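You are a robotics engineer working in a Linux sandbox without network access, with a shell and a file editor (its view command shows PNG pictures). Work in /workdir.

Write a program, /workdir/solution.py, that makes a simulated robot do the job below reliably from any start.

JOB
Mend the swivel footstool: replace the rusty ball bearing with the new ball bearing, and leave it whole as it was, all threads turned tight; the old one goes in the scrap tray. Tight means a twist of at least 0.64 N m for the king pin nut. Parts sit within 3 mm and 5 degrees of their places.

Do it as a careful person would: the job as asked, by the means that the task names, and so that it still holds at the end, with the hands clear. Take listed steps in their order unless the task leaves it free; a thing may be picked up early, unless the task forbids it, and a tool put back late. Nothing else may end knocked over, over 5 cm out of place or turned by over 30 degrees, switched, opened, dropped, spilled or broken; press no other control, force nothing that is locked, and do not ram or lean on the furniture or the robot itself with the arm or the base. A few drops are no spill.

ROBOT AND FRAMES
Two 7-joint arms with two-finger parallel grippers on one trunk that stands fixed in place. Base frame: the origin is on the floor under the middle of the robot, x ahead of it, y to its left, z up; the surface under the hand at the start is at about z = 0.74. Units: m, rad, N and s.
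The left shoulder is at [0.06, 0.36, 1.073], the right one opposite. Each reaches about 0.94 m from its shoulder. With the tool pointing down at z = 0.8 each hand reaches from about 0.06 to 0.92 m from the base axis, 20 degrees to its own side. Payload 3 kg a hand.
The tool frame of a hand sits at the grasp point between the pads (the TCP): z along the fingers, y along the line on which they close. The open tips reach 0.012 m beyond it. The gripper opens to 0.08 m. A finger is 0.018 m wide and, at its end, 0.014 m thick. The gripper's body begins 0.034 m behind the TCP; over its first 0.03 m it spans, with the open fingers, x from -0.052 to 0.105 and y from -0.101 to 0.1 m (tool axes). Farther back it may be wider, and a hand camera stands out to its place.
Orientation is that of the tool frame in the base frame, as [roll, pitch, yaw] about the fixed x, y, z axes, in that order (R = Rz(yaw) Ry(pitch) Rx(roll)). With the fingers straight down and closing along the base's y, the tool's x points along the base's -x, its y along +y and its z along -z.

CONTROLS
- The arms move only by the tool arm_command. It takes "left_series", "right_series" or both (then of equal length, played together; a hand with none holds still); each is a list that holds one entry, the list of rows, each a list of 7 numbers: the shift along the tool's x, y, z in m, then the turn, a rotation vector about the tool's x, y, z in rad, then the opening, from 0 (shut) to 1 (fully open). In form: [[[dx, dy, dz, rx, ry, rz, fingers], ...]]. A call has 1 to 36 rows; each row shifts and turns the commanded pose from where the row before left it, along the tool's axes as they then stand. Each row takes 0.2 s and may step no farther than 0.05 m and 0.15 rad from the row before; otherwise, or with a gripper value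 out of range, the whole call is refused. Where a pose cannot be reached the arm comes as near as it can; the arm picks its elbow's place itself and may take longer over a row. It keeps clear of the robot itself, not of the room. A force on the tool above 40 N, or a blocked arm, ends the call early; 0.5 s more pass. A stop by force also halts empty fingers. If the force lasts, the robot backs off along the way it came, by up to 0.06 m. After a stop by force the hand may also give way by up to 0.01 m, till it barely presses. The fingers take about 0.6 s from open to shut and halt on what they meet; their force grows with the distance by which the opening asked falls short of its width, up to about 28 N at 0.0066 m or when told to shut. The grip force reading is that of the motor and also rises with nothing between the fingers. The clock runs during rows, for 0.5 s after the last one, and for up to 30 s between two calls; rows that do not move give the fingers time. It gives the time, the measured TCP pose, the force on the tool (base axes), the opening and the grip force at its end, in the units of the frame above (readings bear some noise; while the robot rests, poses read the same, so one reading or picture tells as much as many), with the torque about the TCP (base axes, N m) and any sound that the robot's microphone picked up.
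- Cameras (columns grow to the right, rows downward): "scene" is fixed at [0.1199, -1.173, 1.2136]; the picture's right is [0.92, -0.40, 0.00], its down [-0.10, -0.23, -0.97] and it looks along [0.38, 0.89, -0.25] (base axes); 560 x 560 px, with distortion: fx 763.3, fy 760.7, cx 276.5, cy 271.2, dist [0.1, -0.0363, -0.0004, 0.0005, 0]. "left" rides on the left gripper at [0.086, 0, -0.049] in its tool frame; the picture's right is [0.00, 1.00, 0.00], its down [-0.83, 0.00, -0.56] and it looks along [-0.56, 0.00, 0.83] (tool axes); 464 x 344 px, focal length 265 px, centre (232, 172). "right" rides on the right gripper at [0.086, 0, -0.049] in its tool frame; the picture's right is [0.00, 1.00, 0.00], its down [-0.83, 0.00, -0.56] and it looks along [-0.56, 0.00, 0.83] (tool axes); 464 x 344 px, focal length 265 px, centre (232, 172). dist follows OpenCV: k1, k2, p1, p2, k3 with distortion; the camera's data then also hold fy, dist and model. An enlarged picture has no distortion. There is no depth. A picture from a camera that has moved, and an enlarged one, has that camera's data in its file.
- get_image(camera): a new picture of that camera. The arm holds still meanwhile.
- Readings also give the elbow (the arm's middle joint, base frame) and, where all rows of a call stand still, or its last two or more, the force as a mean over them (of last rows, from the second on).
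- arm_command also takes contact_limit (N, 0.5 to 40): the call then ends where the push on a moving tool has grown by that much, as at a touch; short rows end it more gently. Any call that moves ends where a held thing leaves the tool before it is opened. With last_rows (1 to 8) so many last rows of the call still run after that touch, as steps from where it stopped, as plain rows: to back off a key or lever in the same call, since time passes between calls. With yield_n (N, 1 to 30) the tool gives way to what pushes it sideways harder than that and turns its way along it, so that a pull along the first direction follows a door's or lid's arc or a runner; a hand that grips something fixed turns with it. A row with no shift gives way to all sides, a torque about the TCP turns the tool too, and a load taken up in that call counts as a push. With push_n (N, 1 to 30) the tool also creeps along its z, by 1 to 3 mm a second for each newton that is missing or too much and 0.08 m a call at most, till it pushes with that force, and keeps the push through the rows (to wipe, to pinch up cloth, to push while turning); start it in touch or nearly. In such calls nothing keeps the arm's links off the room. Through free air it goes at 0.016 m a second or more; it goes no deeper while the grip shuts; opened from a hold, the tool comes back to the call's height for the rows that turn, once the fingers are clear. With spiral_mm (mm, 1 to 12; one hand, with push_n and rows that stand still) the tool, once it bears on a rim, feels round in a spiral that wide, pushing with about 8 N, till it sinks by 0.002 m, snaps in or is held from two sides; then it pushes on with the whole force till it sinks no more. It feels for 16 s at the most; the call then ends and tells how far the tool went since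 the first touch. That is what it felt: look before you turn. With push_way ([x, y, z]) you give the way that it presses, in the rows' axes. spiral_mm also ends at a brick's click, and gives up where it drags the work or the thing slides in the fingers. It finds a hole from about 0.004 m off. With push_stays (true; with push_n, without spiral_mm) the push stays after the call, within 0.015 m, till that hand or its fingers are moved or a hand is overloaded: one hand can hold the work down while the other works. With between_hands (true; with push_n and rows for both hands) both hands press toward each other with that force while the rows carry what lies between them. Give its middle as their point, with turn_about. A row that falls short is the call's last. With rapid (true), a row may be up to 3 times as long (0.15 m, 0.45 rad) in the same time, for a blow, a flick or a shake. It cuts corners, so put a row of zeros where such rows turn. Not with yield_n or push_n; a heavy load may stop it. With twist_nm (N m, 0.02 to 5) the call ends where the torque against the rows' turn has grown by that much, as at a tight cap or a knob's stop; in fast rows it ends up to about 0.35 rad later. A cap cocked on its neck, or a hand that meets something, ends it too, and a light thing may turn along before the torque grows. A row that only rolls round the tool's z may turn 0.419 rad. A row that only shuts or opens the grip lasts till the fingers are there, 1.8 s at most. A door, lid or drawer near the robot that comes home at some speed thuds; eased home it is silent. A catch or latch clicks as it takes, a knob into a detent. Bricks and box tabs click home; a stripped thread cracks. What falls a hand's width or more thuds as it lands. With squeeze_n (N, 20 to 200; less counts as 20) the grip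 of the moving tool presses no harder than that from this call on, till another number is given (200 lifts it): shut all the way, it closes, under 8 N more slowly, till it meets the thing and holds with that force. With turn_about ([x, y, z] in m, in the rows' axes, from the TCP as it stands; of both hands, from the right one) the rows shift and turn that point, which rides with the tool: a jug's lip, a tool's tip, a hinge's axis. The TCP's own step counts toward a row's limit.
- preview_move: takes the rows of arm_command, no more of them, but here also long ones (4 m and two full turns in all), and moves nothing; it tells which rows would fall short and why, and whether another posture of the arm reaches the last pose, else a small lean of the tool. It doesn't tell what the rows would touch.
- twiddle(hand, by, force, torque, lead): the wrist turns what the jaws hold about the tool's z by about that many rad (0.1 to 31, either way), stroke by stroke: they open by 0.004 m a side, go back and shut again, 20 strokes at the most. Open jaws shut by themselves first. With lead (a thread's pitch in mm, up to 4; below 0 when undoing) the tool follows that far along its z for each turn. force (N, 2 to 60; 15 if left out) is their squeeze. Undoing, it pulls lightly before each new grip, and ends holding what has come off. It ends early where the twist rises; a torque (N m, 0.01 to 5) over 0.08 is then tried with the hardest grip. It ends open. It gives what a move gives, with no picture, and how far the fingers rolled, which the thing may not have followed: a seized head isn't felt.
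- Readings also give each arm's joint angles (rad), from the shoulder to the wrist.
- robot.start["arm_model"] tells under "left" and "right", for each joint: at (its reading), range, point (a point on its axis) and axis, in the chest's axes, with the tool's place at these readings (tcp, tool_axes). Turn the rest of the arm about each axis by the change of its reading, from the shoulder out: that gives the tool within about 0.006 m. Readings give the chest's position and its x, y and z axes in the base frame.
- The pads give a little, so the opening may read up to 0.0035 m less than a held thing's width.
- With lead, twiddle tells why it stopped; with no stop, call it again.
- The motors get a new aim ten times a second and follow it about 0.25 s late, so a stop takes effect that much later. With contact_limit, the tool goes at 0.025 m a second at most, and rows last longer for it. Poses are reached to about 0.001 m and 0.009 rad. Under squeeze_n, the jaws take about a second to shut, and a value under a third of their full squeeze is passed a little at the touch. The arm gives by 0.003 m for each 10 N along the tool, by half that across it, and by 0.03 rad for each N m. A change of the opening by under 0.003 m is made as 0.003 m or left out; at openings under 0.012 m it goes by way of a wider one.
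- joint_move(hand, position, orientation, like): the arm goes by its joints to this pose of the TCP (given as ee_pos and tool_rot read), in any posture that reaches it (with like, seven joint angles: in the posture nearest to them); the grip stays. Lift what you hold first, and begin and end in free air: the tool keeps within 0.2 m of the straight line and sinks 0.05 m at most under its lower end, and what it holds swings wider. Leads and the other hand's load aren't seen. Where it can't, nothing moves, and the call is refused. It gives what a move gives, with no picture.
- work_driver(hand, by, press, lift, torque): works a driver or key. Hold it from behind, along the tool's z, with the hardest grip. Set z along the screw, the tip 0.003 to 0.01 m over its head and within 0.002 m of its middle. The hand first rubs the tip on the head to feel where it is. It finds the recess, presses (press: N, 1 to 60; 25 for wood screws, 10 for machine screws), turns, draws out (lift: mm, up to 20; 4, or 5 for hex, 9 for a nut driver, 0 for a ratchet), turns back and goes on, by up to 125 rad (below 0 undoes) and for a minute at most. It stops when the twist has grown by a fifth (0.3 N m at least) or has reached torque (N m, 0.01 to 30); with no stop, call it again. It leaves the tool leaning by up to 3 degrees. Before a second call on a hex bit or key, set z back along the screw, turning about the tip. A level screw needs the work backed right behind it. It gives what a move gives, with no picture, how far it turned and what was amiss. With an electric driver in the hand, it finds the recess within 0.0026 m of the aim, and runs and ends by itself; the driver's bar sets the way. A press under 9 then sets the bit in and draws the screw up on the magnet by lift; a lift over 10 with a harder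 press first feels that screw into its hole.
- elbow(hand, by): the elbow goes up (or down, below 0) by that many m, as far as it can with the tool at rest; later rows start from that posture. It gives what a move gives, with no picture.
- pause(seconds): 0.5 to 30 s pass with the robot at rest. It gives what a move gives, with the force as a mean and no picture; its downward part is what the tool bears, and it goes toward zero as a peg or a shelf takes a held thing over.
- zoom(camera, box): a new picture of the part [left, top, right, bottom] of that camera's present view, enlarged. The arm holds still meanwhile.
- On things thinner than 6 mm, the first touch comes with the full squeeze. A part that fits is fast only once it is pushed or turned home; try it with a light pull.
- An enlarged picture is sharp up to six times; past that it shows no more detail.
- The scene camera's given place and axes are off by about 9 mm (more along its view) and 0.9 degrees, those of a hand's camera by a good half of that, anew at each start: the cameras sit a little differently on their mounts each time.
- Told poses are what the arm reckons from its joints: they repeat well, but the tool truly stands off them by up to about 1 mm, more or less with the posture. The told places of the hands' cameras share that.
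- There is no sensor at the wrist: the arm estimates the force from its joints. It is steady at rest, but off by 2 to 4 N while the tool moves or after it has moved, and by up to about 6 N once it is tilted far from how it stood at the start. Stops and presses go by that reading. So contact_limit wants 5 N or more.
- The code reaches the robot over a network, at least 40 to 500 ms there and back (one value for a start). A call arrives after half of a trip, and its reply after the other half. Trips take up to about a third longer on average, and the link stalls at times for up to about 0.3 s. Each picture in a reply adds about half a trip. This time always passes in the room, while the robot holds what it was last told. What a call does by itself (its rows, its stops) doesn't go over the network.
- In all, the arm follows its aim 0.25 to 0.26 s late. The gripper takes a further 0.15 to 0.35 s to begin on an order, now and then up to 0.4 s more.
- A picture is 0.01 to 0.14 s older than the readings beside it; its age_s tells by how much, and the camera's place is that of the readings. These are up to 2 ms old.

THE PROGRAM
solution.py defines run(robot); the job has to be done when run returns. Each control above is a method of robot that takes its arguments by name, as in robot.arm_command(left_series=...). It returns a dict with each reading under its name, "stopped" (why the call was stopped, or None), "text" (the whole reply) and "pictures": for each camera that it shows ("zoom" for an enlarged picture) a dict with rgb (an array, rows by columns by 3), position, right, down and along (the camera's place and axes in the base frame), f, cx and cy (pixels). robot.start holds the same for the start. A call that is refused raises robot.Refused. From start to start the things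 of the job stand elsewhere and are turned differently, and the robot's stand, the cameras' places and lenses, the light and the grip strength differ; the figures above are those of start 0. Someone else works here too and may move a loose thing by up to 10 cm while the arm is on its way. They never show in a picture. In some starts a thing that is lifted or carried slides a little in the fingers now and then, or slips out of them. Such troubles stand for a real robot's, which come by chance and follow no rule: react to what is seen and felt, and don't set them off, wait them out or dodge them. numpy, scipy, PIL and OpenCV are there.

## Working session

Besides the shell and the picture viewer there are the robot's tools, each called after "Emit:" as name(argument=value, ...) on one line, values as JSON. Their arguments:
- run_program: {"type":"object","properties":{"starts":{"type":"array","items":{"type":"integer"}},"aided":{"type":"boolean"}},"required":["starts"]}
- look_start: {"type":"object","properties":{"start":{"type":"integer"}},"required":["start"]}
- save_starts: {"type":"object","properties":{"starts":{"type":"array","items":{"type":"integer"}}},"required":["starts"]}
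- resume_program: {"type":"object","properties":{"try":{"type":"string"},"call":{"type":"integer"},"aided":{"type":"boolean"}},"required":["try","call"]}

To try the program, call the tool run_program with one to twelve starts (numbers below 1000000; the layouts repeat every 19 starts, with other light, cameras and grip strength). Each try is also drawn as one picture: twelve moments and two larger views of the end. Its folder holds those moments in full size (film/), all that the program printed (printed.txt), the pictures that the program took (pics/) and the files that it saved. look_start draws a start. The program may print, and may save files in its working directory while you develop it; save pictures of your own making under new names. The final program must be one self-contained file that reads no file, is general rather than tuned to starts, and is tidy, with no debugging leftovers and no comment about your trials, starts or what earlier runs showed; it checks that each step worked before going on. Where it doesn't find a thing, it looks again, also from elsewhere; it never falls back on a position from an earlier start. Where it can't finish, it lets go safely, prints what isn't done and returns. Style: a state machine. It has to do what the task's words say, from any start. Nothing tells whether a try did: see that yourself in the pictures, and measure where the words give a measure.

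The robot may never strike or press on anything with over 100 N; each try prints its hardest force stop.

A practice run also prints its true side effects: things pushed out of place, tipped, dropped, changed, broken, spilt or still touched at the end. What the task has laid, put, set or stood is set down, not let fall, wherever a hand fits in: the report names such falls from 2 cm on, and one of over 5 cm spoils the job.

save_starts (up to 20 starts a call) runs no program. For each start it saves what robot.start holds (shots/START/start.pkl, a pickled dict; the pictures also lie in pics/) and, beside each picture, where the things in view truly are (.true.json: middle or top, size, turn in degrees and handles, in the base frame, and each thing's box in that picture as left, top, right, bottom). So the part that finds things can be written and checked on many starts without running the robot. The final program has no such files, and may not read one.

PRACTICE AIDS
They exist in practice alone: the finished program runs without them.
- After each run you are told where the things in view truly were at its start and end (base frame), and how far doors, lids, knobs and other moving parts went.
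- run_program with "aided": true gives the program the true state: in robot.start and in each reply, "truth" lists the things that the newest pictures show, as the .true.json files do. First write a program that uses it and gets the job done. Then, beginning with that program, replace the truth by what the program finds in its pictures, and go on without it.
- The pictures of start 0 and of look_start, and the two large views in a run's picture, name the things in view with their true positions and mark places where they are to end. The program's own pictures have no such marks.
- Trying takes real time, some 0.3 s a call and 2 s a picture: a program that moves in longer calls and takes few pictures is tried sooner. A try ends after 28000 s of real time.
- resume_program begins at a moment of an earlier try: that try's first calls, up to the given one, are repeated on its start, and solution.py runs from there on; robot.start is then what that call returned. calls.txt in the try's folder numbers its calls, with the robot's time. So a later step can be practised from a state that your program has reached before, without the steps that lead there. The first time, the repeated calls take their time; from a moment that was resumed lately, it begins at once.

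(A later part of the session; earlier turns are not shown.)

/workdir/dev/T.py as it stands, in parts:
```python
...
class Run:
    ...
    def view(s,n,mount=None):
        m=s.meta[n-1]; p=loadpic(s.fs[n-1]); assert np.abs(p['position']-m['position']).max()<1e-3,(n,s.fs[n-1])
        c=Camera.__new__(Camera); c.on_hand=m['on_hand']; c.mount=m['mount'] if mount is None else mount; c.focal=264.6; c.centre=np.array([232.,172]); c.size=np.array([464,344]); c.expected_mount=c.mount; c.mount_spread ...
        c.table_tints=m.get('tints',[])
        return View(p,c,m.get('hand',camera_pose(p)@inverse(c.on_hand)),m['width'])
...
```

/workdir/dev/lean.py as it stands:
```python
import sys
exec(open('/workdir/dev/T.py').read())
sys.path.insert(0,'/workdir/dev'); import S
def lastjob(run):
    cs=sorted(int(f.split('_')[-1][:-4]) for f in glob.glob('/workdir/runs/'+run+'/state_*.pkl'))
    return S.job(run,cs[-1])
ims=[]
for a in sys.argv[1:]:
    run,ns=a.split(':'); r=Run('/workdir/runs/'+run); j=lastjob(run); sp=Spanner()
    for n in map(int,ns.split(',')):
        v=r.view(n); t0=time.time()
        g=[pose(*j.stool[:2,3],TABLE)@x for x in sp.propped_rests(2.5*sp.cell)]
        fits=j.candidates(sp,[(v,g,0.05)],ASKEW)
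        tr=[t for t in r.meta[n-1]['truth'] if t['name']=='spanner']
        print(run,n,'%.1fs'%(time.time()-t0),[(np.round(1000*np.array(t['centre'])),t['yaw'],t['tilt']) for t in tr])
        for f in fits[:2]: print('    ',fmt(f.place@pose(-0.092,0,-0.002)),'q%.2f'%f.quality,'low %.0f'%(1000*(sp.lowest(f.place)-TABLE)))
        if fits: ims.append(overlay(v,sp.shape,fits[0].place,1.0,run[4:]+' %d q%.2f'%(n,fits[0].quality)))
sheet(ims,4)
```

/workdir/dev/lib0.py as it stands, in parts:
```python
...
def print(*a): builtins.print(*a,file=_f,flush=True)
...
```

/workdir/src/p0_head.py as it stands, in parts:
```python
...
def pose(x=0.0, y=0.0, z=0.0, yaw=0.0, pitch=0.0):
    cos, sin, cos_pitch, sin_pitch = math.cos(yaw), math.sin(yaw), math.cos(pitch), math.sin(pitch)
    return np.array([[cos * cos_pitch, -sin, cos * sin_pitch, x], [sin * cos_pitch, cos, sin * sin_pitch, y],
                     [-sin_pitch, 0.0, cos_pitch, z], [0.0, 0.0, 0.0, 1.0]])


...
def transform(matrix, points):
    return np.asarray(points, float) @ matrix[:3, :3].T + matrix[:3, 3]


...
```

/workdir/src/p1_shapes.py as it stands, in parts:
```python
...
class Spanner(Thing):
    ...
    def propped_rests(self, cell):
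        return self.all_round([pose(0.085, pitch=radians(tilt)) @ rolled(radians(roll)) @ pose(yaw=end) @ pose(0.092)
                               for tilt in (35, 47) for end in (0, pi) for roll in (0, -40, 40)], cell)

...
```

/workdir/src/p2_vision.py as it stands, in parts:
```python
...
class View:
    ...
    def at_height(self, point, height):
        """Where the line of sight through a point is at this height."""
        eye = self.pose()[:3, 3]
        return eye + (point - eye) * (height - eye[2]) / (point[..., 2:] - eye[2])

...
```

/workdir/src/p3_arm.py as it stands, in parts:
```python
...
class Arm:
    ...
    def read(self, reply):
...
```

View /tmp/b.png

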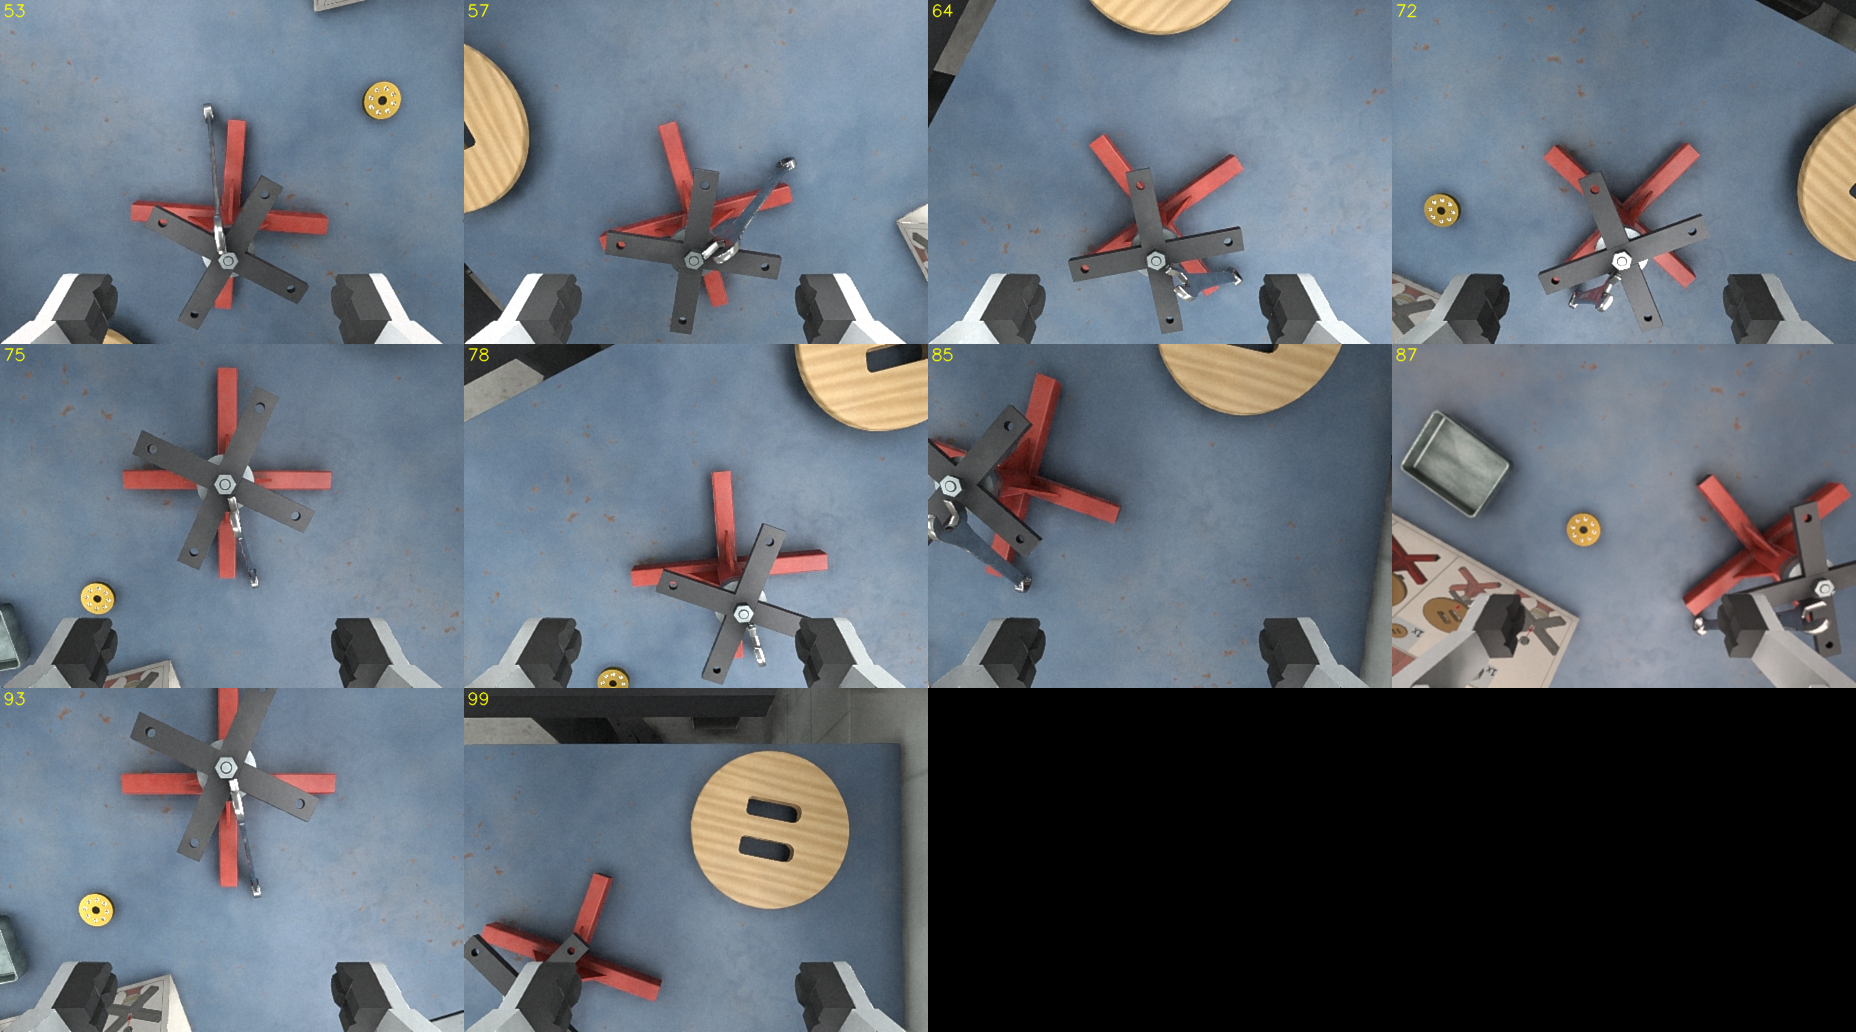

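View /tmp/a.png

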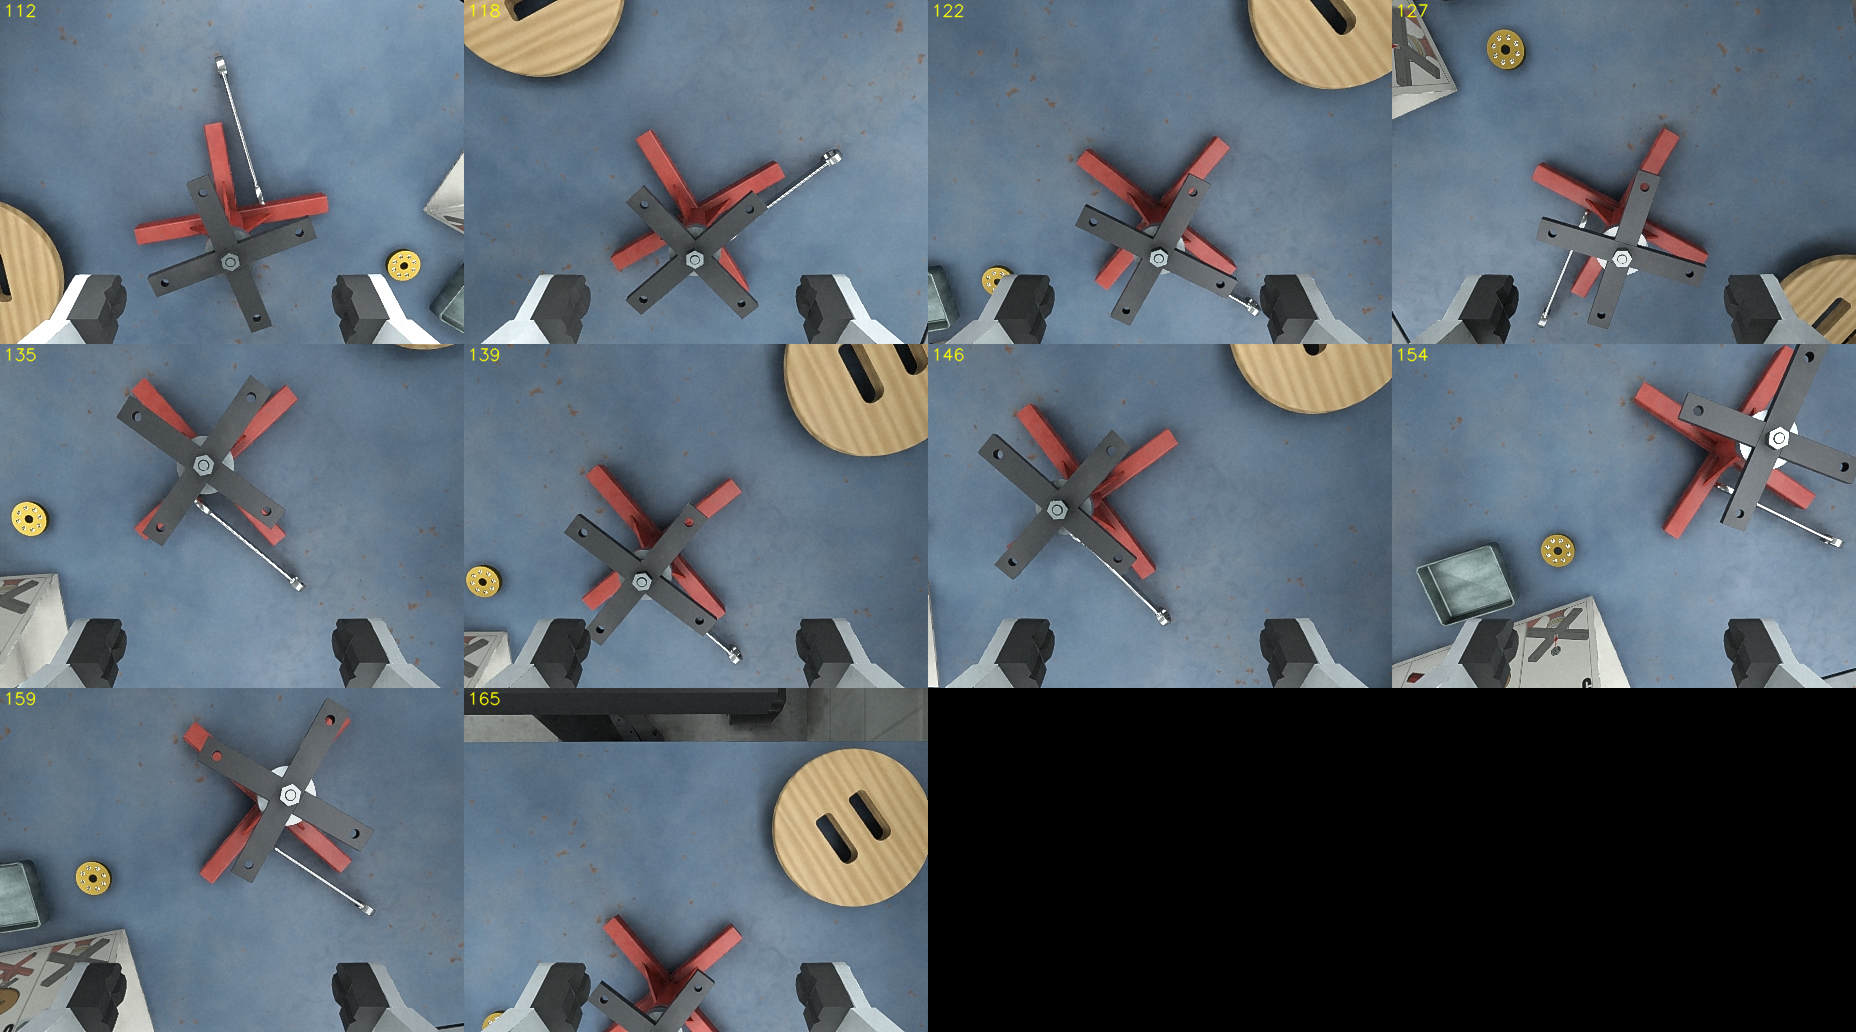

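```bash
cd /workdir && cat > /tmp/t.py <<'EOF'
exec(open('/workdir/dev/T.py').read())
for run,ns in (('041_start54',(112,118,127,135,146,154,159)),('041_start7',(53,57,75,93))):
  r=Run('/workdir/runs/'+run)
  for n in ns:
    v=r.view(n)
    ridges = cv2.morphologyEx(v.image.min(2), cv2.MORPH_TOPHAT, np.ones((11, 11))) * v.open_sight
    count, patches = cv2.connectedComponents((ridges > 35).astype(np.uint8))
    out=[]
    for k in range(1,count):
        mask=patches==k
        if mask.sum()>100:
            rays = np.c_[(np.argwhere(mask)[:, ::-1] + 0.5 - v.centre) / v.focal, np.ones(mask.sum())]
            P=v.at_height(transform(v.pose(), rays), 0.765); m=P.mean(0); ax=np.linalg.svd(P-m,full_matrices=False)[2]; al,ac=ax[:2]@(P-m).T
            if np.ptp(al)>0.08: out.append('n%d med%.0f L%.0f off%.1f at %s'%(mask.sum(),np.median(ridges[mask]),1000*np.ptp(al),1000*np.median(np.abs(ac)),np.round(1000*m[:2])))
    print(run,n,out)
EOF
python3 /tmp/t.py
```

```text
041_start54 112 ['n569 med109 L208 off1.3 at [751. 372.]']
041_start54 118 ['n279 med128 L123 off1.2 at [784. 405.]']
041_start54 127 ['n1088 med66 L121 off8.0 at [791.  26.]', 'n229 med151 L138 off1.1 at [775. 395.]']
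041_start54 135 ['n360 med155 L174 off1.1 at [763. 382.]']
041_start54 146 ['n501 med54 L86 off4.2 at [690. 368.]', 'n279 med122 L155 off1.2 at [775. 396.]']
041_start54 154 ['n309 med166 L139 off1.1 at [776. 397.]', 'n269 med76 L102 off9.5 at [ 698. -147.]', 'n877 med69 L124 off9.1 at [796.  27.]', 'n215 med50 L80 off4.2 at [ 797. -232.]']
041_start54 159 ['n356 med155 L173 off1.1 at [764. 384.]', 'n1137 med59 L179 off7.1 at [798. -44.]']
041_start7 53 ['n563 med82 L110 off4.6 at [552. 192.]']
041_start7 57 ['n316 med79 L83 off2.9 at [819. -57.]']
041_start7 75 ['n376 med63 L85 off5.2 at [819. -64.]']
041_start7 93 []
```

```bash
cd /workdir && sed -i 's/for roll in (0, -40, 40)\]/for roll in (0, -40, 40, -85, 85)]/' src/p1_shapes.py && python3 dev/lean.py 041_start7:53,57,64,72,75,85,93,87
```

```text
041_start7 53 2.5s [(array([675., 166., 824.]), 175.0, 92)]
     (638.6 196.7 927.7 | 62.3° tilt 61.8) q0.39 low 97
041_start7 57 2.3s [(array([675., 166., 824.]), 175.0, 92)]
     (672.4 168.2 839.2 | -138.5° tilt 87.4) q0.48 low 12
     (495.4 171.8 770.5 | -24.1° tilt 30.3) q0.36 low -27
041_start7 64 2.3s [(array([675., 166., 824.]), 175.0, 92)]
     (584.4 265.3 870.1 | 65.6° tilt 58.4) q0.38 low 46
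041_start7 72 2.3s [(array([675., 166., 824.]), 175.0, 92)]
     (583.0 241.2 855.7 | 59.0° tilt 40.3) q0.41 low 45
     (654.4 121.7 804.7 | 158.4° tilt 44.1) q0.39 low -2
041_start7 75 3.1s [(array([675., 166., 824.]), 175.0, 92)]
     (662.3 162.6 750.5 | -8.1° tilt 29.9) q0.39 low -46
041_start7 85 1.9s [(array([675., 166., 824.]), 175.0, 92)]
     (680.4 169.9 828.0 | -142.6° tilt 81.4) q0.41 low 4
041_start7 93 2.0s [(array([675., 166., 824.]), 175.0, 92)]
     (644.5 168.1 811.0 | -32.7° tilt 61.8) q0.44 low -14
041_start7 87 1.8s [(array([675., 166., 824.]), 175.0, 92)]
```

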